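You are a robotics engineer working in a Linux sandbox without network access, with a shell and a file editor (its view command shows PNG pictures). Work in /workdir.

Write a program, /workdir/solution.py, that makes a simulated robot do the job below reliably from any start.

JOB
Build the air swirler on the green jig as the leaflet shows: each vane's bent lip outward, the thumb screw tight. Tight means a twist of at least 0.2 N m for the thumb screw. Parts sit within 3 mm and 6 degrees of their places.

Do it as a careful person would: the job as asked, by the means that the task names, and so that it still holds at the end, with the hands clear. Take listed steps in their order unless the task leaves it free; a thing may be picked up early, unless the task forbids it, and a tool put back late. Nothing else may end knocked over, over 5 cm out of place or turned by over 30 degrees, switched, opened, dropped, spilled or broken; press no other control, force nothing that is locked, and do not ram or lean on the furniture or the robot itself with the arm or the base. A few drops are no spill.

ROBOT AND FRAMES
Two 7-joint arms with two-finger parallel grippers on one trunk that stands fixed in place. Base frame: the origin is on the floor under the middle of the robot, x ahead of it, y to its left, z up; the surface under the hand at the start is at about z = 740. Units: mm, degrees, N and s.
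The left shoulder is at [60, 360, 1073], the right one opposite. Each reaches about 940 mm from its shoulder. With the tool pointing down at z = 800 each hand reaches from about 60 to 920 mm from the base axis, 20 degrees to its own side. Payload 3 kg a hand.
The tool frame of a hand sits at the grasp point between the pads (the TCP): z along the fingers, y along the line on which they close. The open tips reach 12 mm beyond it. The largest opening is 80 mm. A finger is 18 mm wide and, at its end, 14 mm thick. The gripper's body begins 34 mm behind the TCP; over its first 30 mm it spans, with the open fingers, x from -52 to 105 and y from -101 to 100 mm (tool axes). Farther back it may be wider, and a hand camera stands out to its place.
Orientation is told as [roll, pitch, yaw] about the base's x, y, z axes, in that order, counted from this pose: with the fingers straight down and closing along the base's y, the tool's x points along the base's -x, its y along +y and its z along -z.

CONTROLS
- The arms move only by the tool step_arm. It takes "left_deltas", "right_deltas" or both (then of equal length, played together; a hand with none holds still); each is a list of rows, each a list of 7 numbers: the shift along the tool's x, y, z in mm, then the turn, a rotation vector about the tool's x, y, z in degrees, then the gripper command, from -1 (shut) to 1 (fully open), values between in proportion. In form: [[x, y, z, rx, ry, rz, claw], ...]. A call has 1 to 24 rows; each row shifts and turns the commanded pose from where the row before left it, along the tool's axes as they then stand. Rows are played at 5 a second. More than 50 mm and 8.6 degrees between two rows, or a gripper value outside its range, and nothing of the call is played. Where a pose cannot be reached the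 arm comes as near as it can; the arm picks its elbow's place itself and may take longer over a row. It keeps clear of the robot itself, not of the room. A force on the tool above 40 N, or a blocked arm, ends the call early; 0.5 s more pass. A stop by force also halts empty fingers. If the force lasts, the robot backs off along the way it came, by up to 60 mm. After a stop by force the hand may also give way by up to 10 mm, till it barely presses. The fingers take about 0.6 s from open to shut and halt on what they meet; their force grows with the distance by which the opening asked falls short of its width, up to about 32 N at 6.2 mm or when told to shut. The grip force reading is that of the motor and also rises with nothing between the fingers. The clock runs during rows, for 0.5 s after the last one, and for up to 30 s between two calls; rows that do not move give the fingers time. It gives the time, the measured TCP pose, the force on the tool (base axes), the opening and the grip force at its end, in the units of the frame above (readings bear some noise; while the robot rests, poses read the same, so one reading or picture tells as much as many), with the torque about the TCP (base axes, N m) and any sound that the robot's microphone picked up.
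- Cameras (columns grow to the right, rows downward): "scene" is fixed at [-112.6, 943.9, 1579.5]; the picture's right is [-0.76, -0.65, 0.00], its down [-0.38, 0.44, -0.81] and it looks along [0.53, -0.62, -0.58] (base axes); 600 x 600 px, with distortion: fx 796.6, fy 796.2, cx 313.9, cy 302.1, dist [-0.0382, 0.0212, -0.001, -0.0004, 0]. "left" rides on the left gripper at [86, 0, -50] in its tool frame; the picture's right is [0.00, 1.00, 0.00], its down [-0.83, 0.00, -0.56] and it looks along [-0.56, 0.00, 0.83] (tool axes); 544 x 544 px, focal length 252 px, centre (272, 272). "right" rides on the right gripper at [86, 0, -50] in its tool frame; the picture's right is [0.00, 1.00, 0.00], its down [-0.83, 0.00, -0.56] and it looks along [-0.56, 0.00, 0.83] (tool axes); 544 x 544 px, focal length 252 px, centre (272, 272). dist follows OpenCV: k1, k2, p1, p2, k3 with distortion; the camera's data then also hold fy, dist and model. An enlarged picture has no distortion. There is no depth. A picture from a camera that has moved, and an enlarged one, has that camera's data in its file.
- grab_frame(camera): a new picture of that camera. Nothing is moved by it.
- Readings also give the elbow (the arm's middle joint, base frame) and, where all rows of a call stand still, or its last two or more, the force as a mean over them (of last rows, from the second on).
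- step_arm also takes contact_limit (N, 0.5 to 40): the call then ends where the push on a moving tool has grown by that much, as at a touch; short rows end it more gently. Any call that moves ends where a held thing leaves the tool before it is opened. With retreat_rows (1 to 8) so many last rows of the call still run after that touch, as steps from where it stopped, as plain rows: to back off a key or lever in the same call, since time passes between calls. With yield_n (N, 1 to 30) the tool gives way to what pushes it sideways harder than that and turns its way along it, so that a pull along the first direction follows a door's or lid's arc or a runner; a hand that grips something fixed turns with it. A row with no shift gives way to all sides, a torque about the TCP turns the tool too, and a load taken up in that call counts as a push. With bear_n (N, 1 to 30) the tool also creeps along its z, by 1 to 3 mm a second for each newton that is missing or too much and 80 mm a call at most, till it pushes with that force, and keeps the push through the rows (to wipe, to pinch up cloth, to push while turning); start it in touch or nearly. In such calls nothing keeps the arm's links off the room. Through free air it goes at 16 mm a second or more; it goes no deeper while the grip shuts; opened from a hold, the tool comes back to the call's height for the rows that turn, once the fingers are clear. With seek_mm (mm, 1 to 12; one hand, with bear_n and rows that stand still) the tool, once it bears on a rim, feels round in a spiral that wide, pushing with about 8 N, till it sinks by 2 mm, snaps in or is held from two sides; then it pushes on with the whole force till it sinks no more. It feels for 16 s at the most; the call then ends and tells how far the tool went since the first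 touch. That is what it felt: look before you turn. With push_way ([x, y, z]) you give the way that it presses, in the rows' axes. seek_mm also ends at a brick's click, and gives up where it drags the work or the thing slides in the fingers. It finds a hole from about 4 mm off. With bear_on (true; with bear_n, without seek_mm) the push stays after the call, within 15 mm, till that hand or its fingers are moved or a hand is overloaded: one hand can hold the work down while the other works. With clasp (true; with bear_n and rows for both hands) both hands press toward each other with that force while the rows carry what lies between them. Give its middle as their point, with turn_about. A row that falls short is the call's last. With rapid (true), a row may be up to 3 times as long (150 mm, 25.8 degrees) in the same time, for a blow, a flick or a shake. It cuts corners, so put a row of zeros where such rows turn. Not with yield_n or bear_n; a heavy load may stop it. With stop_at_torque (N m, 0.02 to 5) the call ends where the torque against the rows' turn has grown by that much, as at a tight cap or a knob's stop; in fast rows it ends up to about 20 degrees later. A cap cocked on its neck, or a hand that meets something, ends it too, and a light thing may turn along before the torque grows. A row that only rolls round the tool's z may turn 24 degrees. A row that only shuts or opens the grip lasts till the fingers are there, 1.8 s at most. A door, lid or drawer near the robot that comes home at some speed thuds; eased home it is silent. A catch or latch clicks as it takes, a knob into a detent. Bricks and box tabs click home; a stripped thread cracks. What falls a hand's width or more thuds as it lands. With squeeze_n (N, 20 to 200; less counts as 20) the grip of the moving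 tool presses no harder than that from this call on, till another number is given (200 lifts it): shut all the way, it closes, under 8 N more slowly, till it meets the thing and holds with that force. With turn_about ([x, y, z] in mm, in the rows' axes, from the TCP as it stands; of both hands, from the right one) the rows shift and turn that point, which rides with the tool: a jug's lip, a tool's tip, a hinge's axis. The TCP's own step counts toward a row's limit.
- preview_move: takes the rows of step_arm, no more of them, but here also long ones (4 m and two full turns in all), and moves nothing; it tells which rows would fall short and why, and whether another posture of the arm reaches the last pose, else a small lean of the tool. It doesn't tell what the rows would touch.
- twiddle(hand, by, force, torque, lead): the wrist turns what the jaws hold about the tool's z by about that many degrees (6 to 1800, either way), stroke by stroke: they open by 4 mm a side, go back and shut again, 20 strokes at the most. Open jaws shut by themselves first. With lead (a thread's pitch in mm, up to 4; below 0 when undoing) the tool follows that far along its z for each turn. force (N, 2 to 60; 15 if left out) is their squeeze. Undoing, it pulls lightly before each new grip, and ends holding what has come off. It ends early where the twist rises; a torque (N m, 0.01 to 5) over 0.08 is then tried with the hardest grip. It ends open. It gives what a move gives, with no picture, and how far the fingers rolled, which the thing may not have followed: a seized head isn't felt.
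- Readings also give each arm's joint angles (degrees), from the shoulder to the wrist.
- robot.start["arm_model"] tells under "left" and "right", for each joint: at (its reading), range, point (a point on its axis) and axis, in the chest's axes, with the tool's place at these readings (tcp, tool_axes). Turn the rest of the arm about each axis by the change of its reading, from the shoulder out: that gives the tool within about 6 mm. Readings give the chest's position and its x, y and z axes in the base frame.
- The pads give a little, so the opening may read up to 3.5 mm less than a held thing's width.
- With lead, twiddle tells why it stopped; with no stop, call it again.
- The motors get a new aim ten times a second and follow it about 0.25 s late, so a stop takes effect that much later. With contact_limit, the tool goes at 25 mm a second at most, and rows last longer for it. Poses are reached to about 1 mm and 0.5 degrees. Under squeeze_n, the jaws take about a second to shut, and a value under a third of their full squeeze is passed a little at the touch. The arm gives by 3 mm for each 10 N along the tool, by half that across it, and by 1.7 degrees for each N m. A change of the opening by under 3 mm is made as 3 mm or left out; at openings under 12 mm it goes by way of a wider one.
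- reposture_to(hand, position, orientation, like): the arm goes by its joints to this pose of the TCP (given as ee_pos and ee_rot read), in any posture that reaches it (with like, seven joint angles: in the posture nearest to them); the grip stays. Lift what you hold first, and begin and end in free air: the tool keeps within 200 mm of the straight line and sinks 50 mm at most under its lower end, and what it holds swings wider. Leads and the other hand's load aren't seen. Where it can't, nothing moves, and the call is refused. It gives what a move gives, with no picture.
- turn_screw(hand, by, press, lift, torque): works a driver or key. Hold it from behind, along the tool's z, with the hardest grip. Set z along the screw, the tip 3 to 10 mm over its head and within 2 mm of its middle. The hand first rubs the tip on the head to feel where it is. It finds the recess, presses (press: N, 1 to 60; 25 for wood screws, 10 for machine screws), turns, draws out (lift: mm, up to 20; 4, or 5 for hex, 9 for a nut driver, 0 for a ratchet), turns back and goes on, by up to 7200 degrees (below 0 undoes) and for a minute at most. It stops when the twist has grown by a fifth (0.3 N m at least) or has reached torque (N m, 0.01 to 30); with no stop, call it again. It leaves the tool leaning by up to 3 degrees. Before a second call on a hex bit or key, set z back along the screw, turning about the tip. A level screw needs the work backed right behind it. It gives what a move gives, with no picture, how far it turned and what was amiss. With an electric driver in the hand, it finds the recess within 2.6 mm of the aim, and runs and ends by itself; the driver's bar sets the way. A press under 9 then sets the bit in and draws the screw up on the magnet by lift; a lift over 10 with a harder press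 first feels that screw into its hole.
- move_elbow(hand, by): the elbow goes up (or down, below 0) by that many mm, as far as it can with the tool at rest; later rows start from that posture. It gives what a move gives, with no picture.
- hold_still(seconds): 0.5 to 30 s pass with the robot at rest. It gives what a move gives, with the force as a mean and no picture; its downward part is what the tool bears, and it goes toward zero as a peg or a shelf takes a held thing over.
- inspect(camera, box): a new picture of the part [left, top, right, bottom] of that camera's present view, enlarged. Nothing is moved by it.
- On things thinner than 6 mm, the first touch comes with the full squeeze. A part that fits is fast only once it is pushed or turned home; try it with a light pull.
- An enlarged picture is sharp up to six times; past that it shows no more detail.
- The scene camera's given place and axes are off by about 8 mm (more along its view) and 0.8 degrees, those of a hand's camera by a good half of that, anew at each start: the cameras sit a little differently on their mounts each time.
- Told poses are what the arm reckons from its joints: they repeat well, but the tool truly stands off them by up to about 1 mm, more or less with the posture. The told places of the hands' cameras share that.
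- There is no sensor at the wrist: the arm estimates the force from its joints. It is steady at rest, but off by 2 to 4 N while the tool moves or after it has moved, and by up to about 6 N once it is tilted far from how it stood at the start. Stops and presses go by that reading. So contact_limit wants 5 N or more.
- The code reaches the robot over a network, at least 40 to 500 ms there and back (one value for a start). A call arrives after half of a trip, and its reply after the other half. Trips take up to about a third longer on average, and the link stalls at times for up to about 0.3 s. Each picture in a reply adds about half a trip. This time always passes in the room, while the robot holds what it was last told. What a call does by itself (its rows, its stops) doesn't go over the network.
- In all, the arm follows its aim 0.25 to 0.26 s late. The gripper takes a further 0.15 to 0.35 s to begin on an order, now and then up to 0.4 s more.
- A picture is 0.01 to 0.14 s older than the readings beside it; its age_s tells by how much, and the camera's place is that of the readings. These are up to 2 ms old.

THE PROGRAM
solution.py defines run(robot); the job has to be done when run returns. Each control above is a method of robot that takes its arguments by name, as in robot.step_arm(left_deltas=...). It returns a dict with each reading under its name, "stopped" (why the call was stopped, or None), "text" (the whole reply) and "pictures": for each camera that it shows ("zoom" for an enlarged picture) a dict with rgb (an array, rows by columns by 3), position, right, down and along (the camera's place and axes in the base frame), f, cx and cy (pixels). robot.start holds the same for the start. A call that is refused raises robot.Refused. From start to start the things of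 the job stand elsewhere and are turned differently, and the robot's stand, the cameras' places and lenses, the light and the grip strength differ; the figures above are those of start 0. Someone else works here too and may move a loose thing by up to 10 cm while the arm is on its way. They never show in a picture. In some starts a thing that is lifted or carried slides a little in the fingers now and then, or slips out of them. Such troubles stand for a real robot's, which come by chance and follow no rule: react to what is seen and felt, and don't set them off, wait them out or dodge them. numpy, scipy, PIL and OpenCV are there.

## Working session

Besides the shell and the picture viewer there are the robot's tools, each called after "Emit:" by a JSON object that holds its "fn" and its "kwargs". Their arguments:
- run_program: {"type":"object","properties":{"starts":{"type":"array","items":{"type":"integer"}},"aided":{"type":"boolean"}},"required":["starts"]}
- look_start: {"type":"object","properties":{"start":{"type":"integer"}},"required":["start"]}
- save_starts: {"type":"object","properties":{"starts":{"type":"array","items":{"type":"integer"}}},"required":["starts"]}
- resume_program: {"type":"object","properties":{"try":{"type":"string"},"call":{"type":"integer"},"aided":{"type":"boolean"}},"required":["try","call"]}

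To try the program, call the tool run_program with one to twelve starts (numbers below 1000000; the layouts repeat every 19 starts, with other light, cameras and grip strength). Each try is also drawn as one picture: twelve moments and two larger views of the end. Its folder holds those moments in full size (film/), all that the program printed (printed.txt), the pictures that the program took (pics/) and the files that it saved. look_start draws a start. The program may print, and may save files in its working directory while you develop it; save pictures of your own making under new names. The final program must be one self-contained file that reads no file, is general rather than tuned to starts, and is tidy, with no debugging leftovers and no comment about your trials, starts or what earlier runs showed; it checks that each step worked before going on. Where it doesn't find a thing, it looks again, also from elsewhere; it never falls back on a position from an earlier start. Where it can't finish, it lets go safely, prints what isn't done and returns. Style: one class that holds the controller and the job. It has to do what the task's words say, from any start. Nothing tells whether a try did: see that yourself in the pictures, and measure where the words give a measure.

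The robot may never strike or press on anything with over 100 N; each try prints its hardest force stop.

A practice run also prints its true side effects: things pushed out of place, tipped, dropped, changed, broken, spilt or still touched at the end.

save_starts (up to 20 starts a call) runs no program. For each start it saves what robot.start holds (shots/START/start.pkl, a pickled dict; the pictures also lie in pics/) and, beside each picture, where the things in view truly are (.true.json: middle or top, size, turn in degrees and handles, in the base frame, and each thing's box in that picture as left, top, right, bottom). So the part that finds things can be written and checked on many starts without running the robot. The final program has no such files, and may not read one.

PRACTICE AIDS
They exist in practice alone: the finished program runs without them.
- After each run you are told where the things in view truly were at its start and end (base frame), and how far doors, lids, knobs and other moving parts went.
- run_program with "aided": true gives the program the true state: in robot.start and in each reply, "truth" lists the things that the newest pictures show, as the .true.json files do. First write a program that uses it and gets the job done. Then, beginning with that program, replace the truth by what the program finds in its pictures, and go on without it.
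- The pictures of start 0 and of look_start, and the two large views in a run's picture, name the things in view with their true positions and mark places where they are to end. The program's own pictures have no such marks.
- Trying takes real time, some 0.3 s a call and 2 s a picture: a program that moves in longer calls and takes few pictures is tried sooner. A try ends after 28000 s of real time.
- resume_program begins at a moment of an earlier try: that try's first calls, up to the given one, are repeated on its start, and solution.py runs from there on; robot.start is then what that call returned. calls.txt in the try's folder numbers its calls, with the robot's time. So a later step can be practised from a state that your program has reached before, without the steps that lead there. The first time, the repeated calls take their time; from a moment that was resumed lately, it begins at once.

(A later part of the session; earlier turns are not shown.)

```bash
cd /workdir/src; wc -l *; cat 40_handling.py
```

```text
    82 00_head.py
   146 05_shapes.py
    86 10_models.py
    92 12_grips.py
   134 15_vision.py
    96 17_survey.py
   214 18_locate.py
   153 20_motion.py
    23 25_pictures.py
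   231 30_world.py
   432 40_handling.py
   278 50_job.py
     4 90_run.txt
  1971 total

    # ---------------------------------------------------------------- getting about

    def hand_points(self, hand):
        """Points on the hand and on what it holds, with room for that to slide, in the tool frame."""
        lower = inv(self.tool(hand)) @ shift(z=-12)
        return np.vstack([gripper(round(self.opening(hand))).points]
                         + [placed(way @ self.pose(name), self.models[name].points)
                            for name in self.on(hand) for way in (inv(self.tool(hand)), lower)])

    def route(self, hand, goal):
        """Way points to a goal: up, over everything in the way, and down."""
        start, points, things = self.aim[hand], self.hand_points(hand), self.things(*self.on(hand))
        lowest = max(start[2, 3], goal[2, 3])
        for heights in [(start[2, 3], goal[2, 3])] + [(z, z) for z in np.arange(lowest, max(lowest, HIGH) + 50, 10)]:
            ends = []
            for end, z in zip((start, goal), heights):
                end = shift(z=z - end[2, 3]) @ end
                inward = unit((self.arm[hand].points[0] - end[:3, 3]) * [1, 1, 0])
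                ends.append(shift(*inward * np.clip(3 - self.posture(hand, end)[1], 0, 40)) @ end)
            poses = ends[:1] + self.path(hand, *ends, 14, 7)
            if min(map(lean, ends)) > 25 and any(self.posture(hand, pose)[0] is None for pose in poses[::3]):
                middle = poses[len(poses) // 2]
                ends.insert(1, shift(*middle[:3, 3]) @ turn(z=tilt_and_yaw(middle)[1]) @ DOWN)
                poses = ends[:1] + self.path(hand, *ends[:2], 14, 7) + self.path(hand, *ends[1:], 14, 7)
            if (all(self.clear(placed(pose, points), things, 7) for pose in poses)
                    and all(self.posture(hand, pose)[1] > 0.5 for pose in poses[1::3])):
                return [*ends, goal]
        raise RuntimeError(f"no free way for the {hand} hand")

    def follow_route(self, hand, goal):
        """Takes a hand to a pose through free air; False if the arm falls short of it."""
        arrived = self.move(hand, *self.route(hand, goal))
        self.check_load(hand)
        error = inv(goal) @ self.tool(hand)
        if arrived or norm(error[:3, 3]) < 3 and norm(rotation_vector(error)) < 2:
            return True
        if "force" in str(self.reading["stopped"]):
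            raise RuntimeError(f"the {hand} hand met something on its way")
        return False

    def travel(self, hand, goal, alone=True):
        """Takes a hand to a pose, with the other hand out of its way if it is to work alone."""
        if alone:
            self.park(OTHER[hand])
        for attempt in range(3):
            winding = (120 if self.on(hand) else 70, 30, -1)[attempt]
            if alone and self.winding(hand) > winding:
                self.park(hand, min(winding, 30))
            if self.follow_route(hand, goal):
                return
        raise RuntimeError(f"the {hand} hand did not get where it should")

    def travel_open(self, hand, goal, opening, alone=True):
        if abs(self.opening(hand) - opening) > 1.5:
            self.set_opening(hand, opening, rest=0)
        self.travel(hand, goal, alone)

    def winding(self, hand):
        """How far the shoulder has turned away from where it stands with the elbow up."""
        return abs(self.reading[hand + "_joint angles"][0] - self.rough_posture(hand, self.aim[hand])[0][0])

    def park(self, hand, winding=55):
        """Takes a hand to the side, and sets its joints right there if the arm has wound itself up or is stuck."""
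        stuck = norm((self.aim[hand] - PARKED[hand])[:3, 3]) > 30 and not self.follow_route(hand, PARKED[hand])
        if stuck and self.move(hand, shift(z=max(0.0, HIGH - self.aim[hand][2, 3])) @ self.aim[hand]):
            self.move(hand, shift(*(PARKED[hand] - self.aim[hand])[:3, 3]) @ self.aim[hand])
        if stuck or self.winding(hand) > winding:
            self.call("reposture_to", hand=hand, position=PARKED[hand][:3, 3].tolist(), orientation=[0, 0, 0],
                      like=self.posture(hand, PARKED[hand])[0].tolist())
            self.aim[hand] = self.tool(hand)
            self.check_load(hand)

    def check_load(self, hand):
        for name in self.on(hand):
            if self.opening(hand) < self.grip[hand].width * 0.5:
                self.misses[name, round(self.grip[hand].width)] += 1
                self.lose(name)
                raise RuntimeError(f"the {name} slipped out of the fingers")

    # ---------------------------------------------------------------- planning

    def workable(self, hand, pose, grip, things, rise):
        """Whether the open hand can come to a pose and leave it, and lift its load that high from there."""
        points = gripper(grip.opening).points
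        return (all(self.clear(placed(pose @ shift(z=-back), points), things, 1.2) for back in (0, 8, 16, 28, 45, 75))
                and all(self.reaches(hand, end) for end in (pose, shift(z=rise) @ pose, pose @ STANDOFF)))

    def holds(self, name, grips, skip=()):
        """The (cost, hand, grip) by which a thing can be taken where it is, the easiest first."""
        pose, things = self.pose(name), self.things(*skip)
        costs = [grip.cost + 6 * self.misses[name, round(grip.width)] for grip in grips]
        options = [(cost + self.strain(hand, pose @ grip.pose), hand, grip)
                   for hand in HANDS for grip, cost in zip(grips, costs)]
        return ((cost, hand, grip) for cost, hand, grip in sorted(options, key=lambda option: option[0])
                if cost < math.inf and self.workable(hand, pose @ grip.pose, grip, things, 30))

    def deliveries(self, name, holds, seats):
        """The (hand, grip, base, pose on it) by which a thing so held can be seated, the easiest first."""
        things = self.things(name)
        options = [(cost + self.strain(hand, self.pose(base) @ relative @ grip.pose), hand, grip, base, relative)
                   for cost, hand, grip in holds for base, relative in seats]
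        return ((hand, grip, base, relative) for cost, hand, grip, base, relative in sorted(options, key=lambda o: o[0])
                if cost < math.inf and self.workable(hand, self.pose(base) @ relative @ grip.pose, grip, things, 35))

    def plan(self, name, grips, seats):
        return next(self.deliveries(name, self.holds(name, grips), seats), None)

    # ---------------------------------------------------------------- taking

    def ease(self, hand, goal, stride, limit):
        """Moves straight to a goal and stops at a touch."""
        return self.move(hand, goal, stride=stride, contact_limit=limit)

    def offset(self, hand, goal, point):
        """How far a point of the tool frame is from where it would be with the tool at the goal."""
        return placed(self.tool(hand), point) - placed(goal, point)

    def line_up(self, hand, stages, point, tolerance):
        """Goes through the stages, making up for the joints' friction; gives that correction, or None at a touch."""
        trim = np.zeros(3)
        for count, stage in enumerate(stages + stages[-1:] * 3, 1):
            if not self.ease(hand, shift(*trim) @ stage, 5 if count > 1 else 20, 12):
                return None
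            miss = self.offset(hand, stage, point)
            if count >= len(stages) and norm(miss[:2]) < tolerance:
                break
            trim = np.clip(trim - np.where(np.abs(miss) > 0.2, 0.8 * miss, 0), [-3, -3, -1], [3, 3, 1])
        return shift(*trim)

    def see_base(self, view, base, span, swing):
        """Where a picture shows a thing that has seats; the comb, which stands loose, must be seen."""
        seen = self.sighting(view, base, span, swing)
        if seen is None and base == "comb":
            self.misses[base] += 1
            self.checked.discard(base)
            raise RuntimeError("the comb is not where it was")
        return self.pose(base) if seen is None else seen

    def look_before_taking(self, hand, name):
        """Where the thing is seen from the hand's present pose; it is searched for if it isn't there."""
        base, slot = self.place[name]
        if base is None:
            seen = self.sighting(self.close_up(hand, name), name)
        else:
            view = self.close_up(hand, base, name)
            start = self.see_base(view, base, 5, 4) @ slot
            seen, quality = self.fit(view, name, start, [0.5, 0.5, 0.3, 0.7, 0.5, 0.7], axes=start)
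            if quality < 0.65 and base == "comb":
                leaning, better = self.fit(view, name, start, [0.5, 0.8, 0.3, 2, 0.5, 1.5], 0, 18, 0.8,
                                           start @ shift(z=-3) @ turn(y=90), start)
                seen, quality = (leaning, better) if better > quality + 0.1 else (seen, quality)
            seen = seen if self.convincing(name, quality) else None
        if seen is None:
            self.misses[name] += 1
            self.lose(name)
            raise RuntimeError(f"the {name} is not where it was")
        return seen

    def grasp(self, hand, seen, grip):
        """Closes in on a thing from the standoff and grips it; gives its pose in the fingers, or None."""
        goal = seen @ grip.pose
        trim = self.line_up(hand, [goal @ shift(z=-back) for back in (34, 26)], [0, 0, 0], 0.6)
        if trim is None or not self.ease(hand, trim @ goal @ shift(z=-0.3 * grip.dip), 5, 10):
            self.move(hand, goal @ STANDOFF, stride=20)
            return None
        if grip.dip and not self.ease(hand, trim @ goal @ shift(z=grip.dip), 0.8, 6):
            self.move(hand, self.aim[hand] @ shift(z=0.3), rest=0)
        self.set_opening(hand, 0, rest=2)
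        if not max(grip.width - 4.5, 1.5) < self.opening(hand) < grip.width + 1.5:
            self.release(hand, grip.opening)
            return None
        self.grip[hand] = grip
        x, _, z = (inv(self.tool(hand)) @ goal)[:3, 3]
        return shift(x, 0, z) @ inv(grip.pose)

    def take(self, hand, name, grip):
        """Grips a thing and lifts it."""
        self.travel_open(hand, self.pose(name) @ grip.pose @ STANDOFF, grip.opening)
        seen = self.look_before_taking(hand, name)
        if not self.reaches(hand, seen @ grip.pose, 0):
            raise RuntimeError(f"the {name} is out of the {hand} hand's reach")
        held = self.grasp(hand, seen, grip)
        if held is None:
            self.misses[name, round(grip.width)] += 1
            self.lose(name)
            raise RuntimeError(f"the fingers did not get hold of the {name}")
        self.place[name] = hand, held
        self.move(hand, shift(z=12) @ self.aim[hand], stride=4, rest=0)
        self.check_load(hand)

    def release(self, hand, opening):
        self.set_opening(hand, opening, rest=2)
        self.move(hand, self.aim[hand] @ shift(z=-20), stride=7, rest=0)
        self.move(hand, self.aim[hand] @ shift(z=20) @ STANDOFF, stride=28)

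    def see_load(self, view, name):
        """Measures how a thing sits in the fingers, where it may have slid down."""
        start, model = self.pose(name), self.models[name]
        slides = np.array([shift(z=-down) @ start for down in range(0, 34 if name == "back plate" else 20, 2)])
        if name in VANES and not self.grip[view.hand].dip:
            against = np.minimum(evidence(view, name, self.in_the_way(view, name), 0), 0)
            gains = cover(view, against, *facets(model.solids, 6000), slides)
            start = slides[gains.argmax() if gains.max() > gains[0] + 14 else 0]
            pose, quality = self.fit(view, name, start, [0.8, 0.4, 0.8, 1, 0.6, 1], axes=start)
        else:
            pose, quality = self.fit(view, name, start, [2] * 6)
            for other in slides[2::2] if quality < 0.8 and not self.grip[view.hand].dip else []:
                other, better = self.fit(view, name, other, [2] * 6)
                pose, quality = (other, better) if better > quality + 0.12 else (pose, quality)
            if quality < 0.6:
                other, better = self.fit(view, name, start, [2] * 6, 9, 20, 1.5, view.tool @ turn(x=90))
                pose, quality = (other, better) if better > quality + 0.12 else (pose, quality)
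        self.put(name, view.hand, pose if quality > 0.5 else start)

    # ---------------------------------------------------------------- seating

    def seat(self, hand, name, base, relative, sway=np.eye(4)):
        """Lowers the held thing into its seat on a base, guided by pictures and by touch, and lets it go."""
        entry, foot = ENTRY[name], [37.6 if name == "thumb screw" else 0, 0, 0]
        for attempt in range(5):
            if attempt in (2, 4) and name in VANES:
                self.show(hand, name)
            hover = shift(z=entry + 20) @ self.pose(base) @ relative @ sway @ inv(self.place[name][1])
            self.travel(hand, hover)
            view = self.close_up(hand, name, base, margin=3)
            self.see_load(view, name)
            goal = self.see_base(view, base, 3, 1.5) @ relative @ sway @ inv(self.place[name][1])
            if self.lower(hand, goal, entry, placed(self.place[name][1], foot)):
                self.place[name] = base, relative
                self.release(hand, self.grip[hand].opening)
                return self.check_seated(self.close_up(hand, name, base), name)
            rise = max(5.0, entry + 8 - self.offset(hand, goal, [0, 0, 0])[2])
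            self.move(hand, shift(z=rise) @ self.aim[hand], stride=5, rest=0)
            self.check_load(hand)
        raise RuntimeError(f"the {name} would not go into its seat")

    def lower(self, hand, goal, entry, foot):
        """Goes down to the goal, keeping a point of the tool frame on its line; True if it got there."""
        trim = self.line_up(hand, [shift(z=entry + height) @ goal for height in (7, 4.5, 2.2)], foot, 0.45)
        if trim is not None:
            self.ease(hand, trim @ shift(z=-1.2) @ goal, 1.5, 12)
        self.check_load(hand)
        if 2.8 < self.offset(hand, goal, foot)[2] < entry + 4:
            self.press(hand, 9, [self.aim[hand]] * 4, seek_mm=4)
            self.check_load(hand)
        return self.offset(hand, goal, foot)[2] < 2.8

    def press(self, hand, force, poses, **options):
        """Bears straight down with a force while the poses are played."""
        self.play(hand, poses, bear_n=force, push_way=(-self.aim[hand][2, :3]).tolist(), **options)
        self.aim[hand] = self.tool(hand)

    def check_seated(self, view, name):
        """Counts a part as lost unless the picture shows it in its seat."""
        base, relative = self.place[name]
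        seen = self.sighting(view, base, 2, 1)
        expected = (self.pose(base) if seen is None else seen) @ relative
        pose, quality = self.fit(view, name, expected, [1.5] * 6)
        apart, turned = mismatch(self.models[name], expected, pose)
        if quality < 0.45 or apart > 3 or turned > 4:
            print(f"Setback: the {name} does not show in its seat")
            self.lose(name)

    def lay(self, hand, name, pose):
        """Sets the held thing down on the table."""
        self.travel(hand, shift(z=24) @ pose @ inv(self.place[name][1]))
        self.see_load(self.close_up(hand, name), name)
        goal = pose @ inv(self.place[name][1])
        if self.ease(hand, shift(z=7) @ goal, 5, 10):
            self.ease(hand, shift(z=-3) @ goal, 1.2, 7)
        self.check_load(hand)
        self.settle(name, shift(*(self.pose(name) - pose)[:2, 3]) @ pose)
        self.release(hand, self.grip[hand].opening)

    def set_aside(self, hand, name, near):
        """Sets the held thing down on a free spot near a point: at rest, else tipped toward rest, else as held."""
        held, model = self.pose(name), self.models[name]
        spots = list(itertools.islice(self.free_spots(near, model.radius + 25, name), 30))
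        for attitudes in (RESTS[name], [turn(y=-22) @ rest for rest in RESTS[name]], [shift(*-held[:3, 3]) @ held]):
            rests = [shift(z=-placed(pose, model.points)[:, 2].min()) @ pose for pose in attitudes]
            for spot in spots:
                poses = [(None, shift(*spot) @ turn(z=yaw) @ rest) for rest in rests for yaw in range(0, 360, 45)]
                for _, _, _, pose in self.deliveries(name, [(0, hand, self.grip[hand])], poses):
                    self.lay(hand, name, pose)
                    return self.lose(name)
        raise RuntimeError(f"there is no room to set the {name} down")

    def move_away(self, name):
        """Takes a part by any grip and sets it down in the open; False if no hand can take it."""
        _, hand, grip = next(self.holds(name, LOOSE_GRIPS[name]), (0, None, None))
        if hand:
            self.take(hand, name, grip)
            self.set_aside(hand, name, np.array([520, self.pose(name)[1, 3]]))
        return hand is not None

    # ---------------------------------------------------------------- drawing a fallen part into the open

    def plan_drag(self, name):
        """The hand, its pose with the shut fingertips on a part, and the level way that takes that toward free room."""
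        model, things = self.models[name], self.things(name)
        points, middle = placed(self.pose(name), model.points), placed(self.pose(name), model.middle)
        tall = np.vstack([placed(where, other.points) for other, where in things])
        tall = tall[tall[:, 2] > points[:, 2].min() + 5]

        def hindrance(way):
            far = min(norm((middle + way - self.arm[hand].points[0])[:2]) for hand in HANDS)
            return 2 * max(0.0, far - 790) - norm((tall - middle - way)[:, :2], axis=1).min()

        ways = sorted(ring(28, 0, 16), key=hindrance)[:9]
        ways = ways[self.misses[name, "drag"] % 5:]
        for give, way, ahead in itertools.product((1.5, 6), ways, (0.15, 0.45)):
            spot = middle + ahead * model.radius * unit(way)
            under = points[norm((points - spot)[:, :2], axis=1) < 8, 2]
            free = all(self.clear(points + share * way + [0, 0, 2], things, -give) for share in (0.3, 0.6, 1))
            if not len(under) or not free:
                continue
            touches = grips((*spot[:2], TABLE), ALL_ROUND[::2], (0, 15, -15, 30, 38), 0, 0, under.max())
            fall = np.array([0, 0, max(0.0, under.max() - points[:, 2].min() - 8) / 2 * (name in VANES)])
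            options = [(self.strain(hand, touch.pose), hand, touch) for hand in HANDS for touch in touches]
            for cost, hand, touch in sorted(options, key=lambda option: option[0]):
                stroke = [shift(*share * (way - fall)) @ touch.pose for share in (0, 0.5, 1)]
                if cost < math.inf and all(self.workable(hand, pose, touch, things, 0) for pose in stroke):
                    return hand, touch.pose, way
        return None

    def drag(self, name):
        """Draws a part toward free room with the fingertips; False if they can't get at it."""
        plan = self.plan_drag(name)
        if plan is None:
            return False
        hand, touch, way = plan
        self.misses[name, "drag"] += 1
        self.travel_open(hand, touch @ STANDOFF, 0)
        if self.ease(hand, shift(z=4) @ touch, 12, 10):
            self.ease(hand, shift(z=-8) @ touch, 1.0, 6)
        start = self.aim[hand]
        self.press(hand, 7, [start] * 2 + self.path(hand, start, shift(*way) @ start, 1.8, 8))
        self.move(hand, self.aim[hand] @ STANDOFF, stride=15)
        self.put(name, None, shift(*way) @ self.pose(name))
        return True

    # ---------------------------------------------------------------- from hand to hand

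    def meeting(self, name, holds):
        """A pose of a thing in free air at which both hands reach the poses on it that they are given."""
        down = unit(holds["left"][:3, 2] + holds["right"][:3, 2])
        across = unit(holds["right"][:3, 2] - holds["left"][:3, 2])
        between = inv(frame(np.cross(down, across), across, -down, self.models[name].middle))
        spots = [*itertools.islice(self.free_spots(np.array([540, 0]), 45, name), 1), np.array([540, 0, TABLE])]
        for spot, yaw, pitch in itertools.product(spots, (0, 25, -25), (0, -20)):
            pose = shift(*spot[:2], 915) @ turn(z=yaw) @ turn(y=pitch) @ between
            if all(self.reaches(hand, pose @ hold @ shift(z=-back), 20)
                   for hand, hold in holds.items() for back in (0, 170)):
                return pose
        return None

    def hands_fit(self, hold, giving, taking, margin):
        """Whether a second hand can grip a thing that one holds from this pose on it, and the first can then leave."""
        giver = gripper(giving.opening)
        points = placed(taking.pose, gripper(taking.opening).points)
        return (angle_between(hold[:3, 2], taking.pose[:3, 2]) < 135
                and self.clear(placed(inv(taking.pose), placed(hold, gripper(round(giving.width)).points)),
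                               [(gripper(taking.opening), shift(z=-back)) for back in (0, 20, 50)], margin, -math.inf)
                and self.clear(points, [(giver, hold @ shift(z=-back)) for back in (0, 20, 50)], margin, -math.inf))

    def plan_hand_over(self, name, seats):
        """The (hand, grip) that takes a thing, and the other hand's (hand, grip, base, pose on it) that seats it."""
        holds = list(itertools.islice(self.holds(name, LOOSE_GRIPS[name]), 60))
        for taker in sorted({OTHER[hand] for _, hand, _ in holds}):
            tried = set()
            for delivery in self.deliveries(name, [(grip.cost, taker, grip) for grip in GRIPS[name]], seats):
                taking = delivery[1]
                if id(taking) in tried:
                    continue
                tried.add(id(taking))
                for _, giver, giving in holds:
                    if (giver != taker and self.hands_fit(giving.pose, giving, taking, 4)
                            and self.meeting(name, {giver: giving.pose, taker: taking.pose}) is not None):
                        return (giver, giving), delivery
        return None

    def meet(self, hand, name, other_pose, opening):
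        """Holds a thing out, and brings the other hand to the standoff of a pose on it."""
        other = OTHER[hand]
        meeting = self.meeting(name, {hand: inv(self.place[name][1]), other: other_pose})
        if meeting is None:
            raise RuntimeError("the hands cannot meet")
        self.travel(hand, meeting @ inv(self.place[name][1]))
        self.see_load(self.close_up(hand, name), name)
        self.travel_open(other, self.pose(name) @ other_pose @ shift(z=-170), opening, alone=False)
        self.move(other, self.pose(name) @ other_pose @ STANDOFF, stride=25)

    def part_hands(self, hand):
        self.move(hand, self.aim[hand] @ shift(z=-95), rest=0)
        self.park(hand)

    def hand_over(self, giver, name, grip):
        taker = OTHER[giver]
        self.meet(giver, name, grip.pose, grip.opening)
        self.set_opening(giver, 0, rest=0)
        held = None
        if (self.opening(giver) > self.grip[giver].width / 2
                and self.hands_fit(inv(self.place[name][1]), self.grip[giver], grip, 0.5)):
            seen, quality = self.fit(self.close_up(taker, name), name, self.pose(name), [1.5] * 3 + [0.7] * 3,
                                     span=3, step=1, plane=self.tool(taker))
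            held = self.grasp(taker, seen if quality > 0.45 else self.pose(name), grip)
        if held is None:
            self.part_hands(taker)
            self.check_load(giver)
            raise RuntimeError(f"the {name} could not be handed over")
        self.place[name] = taker, held
        self.release(giver, self.grip[giver].opening + 4)
        self.part_hands(giver)
        self.set_opening(taker, 0, rest=0)
        self.check_load(taker)

    def show(self, hand, name):
        """Measures how a vane sits in the fingers with the other hand's camera, which sees its face."""
        other, hold = OTHER[hand], inv(self.place[name][1])
        faces = [shift(z=10) @ inv(lying) @ turn(z=spin) @ DOWN for lying in (LIP_UP, LIP_DOWN) for spin in (90, -90)]
        face = next((face for face in faces if placed(face, [86, 0, 0])[2] < 0
                     and self.meeting(name, {hand: hold, other: face}) is not None), None)
        if face is None:
            return
        self.meet(hand, name, face, 80)
        start = self.pose(name)
        pose, quality = self.fit(self.close_up(other, name, margin=20), name, start, [3, 0.7, 3, 0.5, 4, 0.5],
                                 16, 30, 1.5, start @ shift(z=30) @ turn(x=90), start)
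        if quality > 0.5:
            self.put(name, hand, pose)
        self.part_hands(other)
```

```bash
cd /workdir/src; cat 50_job.py; cat 90_run.txt
```

```text
    # ---------------------------------------------------------------- bringing a part to its seat

    def bring(self, name):
        """Makes one move that takes a loose part to its seat or nearer to that; False if none is to be had."""
        seats = self.free_seats(name)
        plan = self.plan(name, GRIPS[name], seats)
        if plan:
            hand, grip, base, relative = plan
            self.take(hand, name, grip)
            self.seat(hand, name, base, relative)
            return True
        plan = self.plan_regrip(name, seats)
        if plan:
            (giver, giving), (taker, taking, base, relative) = plan
            self.take(giver, name, giving)
            self.hand_over(giver, name, taking)
            self.seat(taker, name, base, relative)
            return True
        plan = self.plan_laying(name, seats)
        if plan:
            hand, grip, _, pose = plan
            self.take(hand, name, grip)
            self.lay(hand, name, pose)
        return plan is not None

    def plan_regrip(self, name, seats):
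        """A hand-over for a part that lies on the wrong side; a vane goes back to the comb if it can."""
        if name in VANES:
            return (self.plan_hand_over(name, [seat for seat in seats if seat[0] == "comb"])
                    or self.plan_hand_over(name, [seat for seat in seats if seat[0] != "comb"]))
        if name == "flame cone" and self.pose(name)[2, 2] < 0.7:
            return self.plan_hand_over(name, seats[::3])
        return None

    def plan_laying(self, name, seats):
        """A way to lay a part on a free spot from which it can be brought to its seat."""
        place, holds = self.place[name], list(itertools.islice(self.holds(name, LOOSE_GRIPS[name]), 40))
        spots = self.free_spots(np.array([560, self.pose(name)[1, 3] / 3]), self.models[name].radius + 20, name)
        yaws = (0, 45, -45, 90, -90, 135, -135, 180)
        for spot, yaw in itertools.product(itertools.islice(spots, 40 * bool(holds)), yaws):
            rests = [(None, shift(*spot) @ turn(z=yaw) @ rest) for rest in RESTS[name]]
            plan = next(self.deliveries(name, holds, rests), None)
            if plan:
                self.settle(name, plan[3])
                good = self.plan(name, GRIPS[name], seats) or self.plan_regrip(name, seats)
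                self.place[name] = place
                if good:
                    return plan
        return None

    def fetch_early(self):
        """Lays out nearer those parts from which the swirler, once built, would bar the hands."""
        for name in ("shroud plate", "flame cone", "thumb screw"):
            self.place["swirler"] = "jig", np.eye(4)
            barred = len(list(itertools.islice(self.holds(name, LOOSE_GRIPS[name]), 2))) < 2
            del self.place["swirler"]
            if barred and self.move_away(name):
                return
        self.checked.add("reach")

    # ---------------------------------------------------------------- the vanes

    def plan_relay(self):
        """A vane in the comb and the moves, each a (hand, grip, base, slot, sway), that fill the hardest free slot."""
        slots, ways = SEATS[VANES[0]], GRIPS[VANES[0]]
        spots = np.array([(self.pose(base) @ slot)[:3, 3] for base, slot in slots])
        same = norm(spots[:, None] - spots, axis=-1) < 1
        holder = {i: name for i, (base, slot) in enumerate(slots) for name in self.on(base)
                  if np.allclose(self.place[name][1], slot)}
        taken, on_plate = same[list(holder)].any(0), np.array([base != "comb" for base, _ in slots])
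        sources = [i for i in holder if not on_plate[i]]
        arriving = np.array([[[grip.cost + self.strain(hand, self.pose(base) @ slot @ grip.pose) for grip in ways]
                              for hand in HANDS] for base, slot in slots])
        leaving, sways = arriving + 60 + 300 * on_plate[:, None, None], {}
        while True:
            hops = leaving[:, None] + arriving[None]
            hop = np.where(taken & ~same, math.inf, hops.min(axis=(2, 3)))
            total, before = shortest_path(np.where(np.isfinite(hop), hop, 0), return_predecessors=True)
            relays = []
            for target in np.flatnonzero(on_plate & ~taken):
                source, chain = min(sources, key=lambda i: total[i, target], default=None), [target]
                if source is not None and total[source, target] < math.inf:
                    while chain[0] != source:
                        chain.insert(0, before[source, chain[0]])
                    uses = [(i, *np.unravel_index(hops[a, b].argmin(), arriving.shape[1:]))
                            for a, b in zip(chain, chain[1:]) for i in (a, b)]
                    relays.append((total[source, target], uses))
            if not relays:
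                return None, []
            fresh = {use for _, uses in relays for use in uses} - set(sways)
            if not fresh:
                _, uses = max(relays)
                return holder[uses[0][0]], [(HANDS[h], ways[g], *slots[i], sways[i, h, g]) for i, h, g in uses[1::2]]
            for i, h, g in fresh:
                sway = sways[i, h, g] = self.sway(HANDS[h], *slots[i], ways[g])
                if sway is not SWAYS[0]:
                    leaving[i, h, g] = math.inf
                    arriving[i, h, g] += math.inf if sway is None else 150

    def sway(self, hand, base, slot, grip):
        """How a vane must lean within a slot's play for the hand to reach it there; None if that doesn't help."""
        for sway in SWAYS if base == "back plate" else SWAYS[:1]:
            if self.workable(hand, self.pose(base) @ slot @ sway @ grip.pose, grip, self.things(), 30):
                return sway
        return None

    def move_comb_vane(self):
        """Takes a vane from the comb to the back plate, by way of other slots if need be; False if none can go."""
        name, moves = self.plan_relay()
        for hand, grip, base, slot, sway in moves:
            if name in self.lost:
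                break
            self.take(hand, name, grip)
            self.seat(hand, name, base, slot, sway)
        return bool(moves)

    def unseat_vane(self, near):
        """Takes the seated vane that is nearest to a point back to the comb; False if none can be moved."""
        seated = [name for name in self.on("back plate") if name in VANES]
        for name in sorted(seated, key=lambda name: norm(self.pose(name)[:3, 3] - near)):
            plan = self.plan(name, GRIPS[name], [seat for seat in self.free_seats(name) if seat[0] == "comb"])
            if plan:
                hand, grip, base, slot = plan
                self.take(hand, name, grip)
                self.seat(hand, name, base, slot)
                return True
        return False

    def make_room(self, name):
        """Frees a fallen part: by moving it away, clearing the comb, drawing it away or unseating a vane."""
        points = placed(self.pose(name), self.models[name].points)
        racked = [(self.models[vane], self.pose(vane)) for vane in self.on("comb")]
        if name in VANES:
            freed = (not self.clear(points, racked, 25, 0) and self.move_comb_vane()
                     or self.drag(name) or self.unseat_vane(points.mean(0)))
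        else:
            freed = self.move_away(name) or self.drag(name)
        if not freed:
            raise RuntimeError(f"no hand can bring the {name} to its seat")
        if name in self.place:
            self.lose(name)

    def check_vanes(self):
        """Looks at all six vanes before the shroud hides them."""
        plate = self.pose("back plate")
        if norm((self.pose("shroud plate") - plate)[:2, 3]) < 135:
            return self.make_room("shroud plate")
        stands = [(hand, shift(*plate[:2, 3], TABLE) @ pose) for pose in VIEWPOINTS[2:] for hand in HANDS]
        hand, pose = next(stand for stand in stands if self.reaches(*stand, 8))
        self.travel_open(hand, pose, 80)
        view = self.close_up(hand, "back plate", *VANES)
        for name in VANES:
            self.check_seated(view, name)
        self.checked.add("vanes")

    # ---------------------------------------------------------------- the screw

    def tighten(self):
        """Turns the screw down from above till it resists with well over the twist that counts as tight."""
        name = "thumb screw"
        head = shift(*self.pose(name)[:3, 3])
        options = sorted(itertools.product(HANDS, TURNING_GRIPS),
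                         key=lambda option: option[1].cost + self.strain(option[0], head @ option[1].pose))
        hand, grip = next(((hand, grip) for hand, grip in options
                           if self.workable(hand, head @ grip.pose, grip, self.things(), 0)), (None, None))
        if hand is None:
            raise RuntimeError("no hand can turn the thumb screw")
        self.travel_open(hand, head @ grip.pose @ STANDOFF, grip.opening)
        self.sighting(self.close_up(hand, name, "flame cone"), "flame cone", 2)
        goal = shift(*self.pose(name)[:3, 3]) @ grip.pose
        trim = self.line_up(hand, [goal @ shift(z=-back) for back in (24, 16)], [0, 0, 0], 0.5)
        seat = SEATS[name][0][1]
        sunk, twist = (seat - self.place[name][1])[2, 3], 0.0
        goal = shift(z=sunk) @ goal
        for _ in range(7):
            if trim is None or twist >= TIGHT or not self.ease(hand, trim @ goal @ shift(z=sunk), 5, 10):
                break
            reply = self.call("twiddle", hand=hand, by=1400, force=15, torque=TWIST, lead=THREAD_LEAD)
            self.aim[hand] = self.tool(hand)
            sunk = min(THREAD_TRAVEL, sunk + reply["fingers rolled"] / 360 * THREAD_LEAD)
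            told = re.search(r"([\d.]+) N m", reply["stopped"] or "")
            twist = float(told[1]) if told else TWIST * ("torque asked" in (reply["stopped"] or ""))
            self.set_opening(hand, grip.opening, rest=0)
        self.move(hand, shift(z=25) @ self.aim[hand], stride=9, rest=0)
        self.move(hand, goal @ STANDOFF)
        view = self.close_up(hand, name, "flame cone")
        cone = self.sighting(view, "flame cone", 2)
        cone = self.pose("flame cone") if cone is None else cone
        seen, quality = max((self.fit(view, name, cone @ shift(z=-down) @ seat, [0.4, 0.4, 0.8, 0.5, 0.5, 0.5])
                             for down in np.linspace(0, THREAD_TRAVEL, 4)), key=lambda fit: fit[1])
        if quality > 0.55:
            sunk = float(np.clip((seat - inv(cone) @ seen)[2, 3], 0, THREAD_TRAVEL))
        self.place[name] = "flame cone", shift(z=-sunk) @ seat
        if quality < 0.4 and twist < TIGHT:
            self.lose(name)
        if twist < TIGHT or sunk < THREAD_TRAVEL - 2.5:
            raise RuntimeError("the thumb screw is not down and tight")
        self.checked.add("tight")

    # ---------------------------------------------------------------- the job

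    def prepare(self):
        for hand in HANDS:
            self.move(hand, shift(z=max(0.0, HIGH - self.aim[hand][2, 3])) @ self.aim[hand], rest=0)
            self.park(hand)
        for hand in HANDS:
            self.calibrate(hand)
        self.survey()

    def undone(self):
        """What is still to do, in the leaflet's order."""
        parts = ["back plate", *VANES, "shroud plate", "flame cone", "thumb screw"]
        return ([name for name in parts if name not in self.on(SEATS[name][-1][0])]
                + ["tightening"] * ("tight" not in self.checked))

    def clear_hands(self):
        """After a setback: sets down what a hand still holds, and lifts the empty hands off the work."""
        for hand in HANDS:
            for name in self.on(hand):
                self.set_aside(hand, name, self.pose(name)[:3, 3])
            if self.aim[hand][2, 3] < TABLE + 150:
                self.move(hand, shift(z=50) @ self.aim[hand], stride=15, rest=0)

    def next_step(self):
        """Does the one thing that comes next, given what is known."""
        name = self.undone()[0]
        fallen = [vane for vane in VANES if vane in self.on(None)]
        if "survey" not in self.checked:
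            self.prepare()
        elif "comb" not in self.checked:
            self.find_comb()
        elif self.lost:
            if set(self.lost) - set(VANES):
                self.checked.discard("vanes")
            self.locate(next(reversed(self.lost)))
        elif "reach" not in self.checked:
            self.fetch_early()
        elif name in VANES:
            self.checked.discard("vanes")
            if fallen and not any(self.bring(vane) for vane in fallen):
                self.make_room(fallen[0])
            elif not fallen and not self.move_comb_vane():
                raise RuntimeError("no hand can bring a vane to its slot")
        elif name == "shroud plate" and "vanes" not in self.checked:
            self.check_vanes()
        elif name == "tightening":
            self.tighten()
        elif not self.bring(name):
            self.make_room(name)

    def attempt(self, *actions):
        """Carries out actions in turn; gives the trouble that cut them short, or None."""
        try:
            for action in actions:
                action()
        except Exception as trouble:
            return str(trouble) or repr(trouble)
        return None

    def build(self):
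        """Works step by step, and takes up the work anew after each setback for as long as that gets it further."""
        trouble, setbacks, fewest = None, collections.Counter(), math.inf
        for _ in range(MOST_STEPS):
            if len(self.undone()) < fewest:
                setbacks, fewest = collections.Counter(), len(self.undone())
            if not fewest or setbacks[trouble] >= MOST_REPEATS:
                break
            trouble = self.attempt(*[self.clear_hands] * bool(trouble), self.next_step)
            if trouble:
                setbacks[trouble] += 1
                print(f"Setback: {trouble}")
        for action in (self.clear_hands, *[functools.partial(self.park, hand) for hand in HANDS]):
            hindrance = self.attempt(action)
            if hindrance:
                print("While clearing the hands:", hindrance)
        if self.undone():
            print(f"Not done: {', '.join(self.undone())} ({trouble or 'no progress'})")


def run(robot):
    SwirlerJob(robot).build()
```

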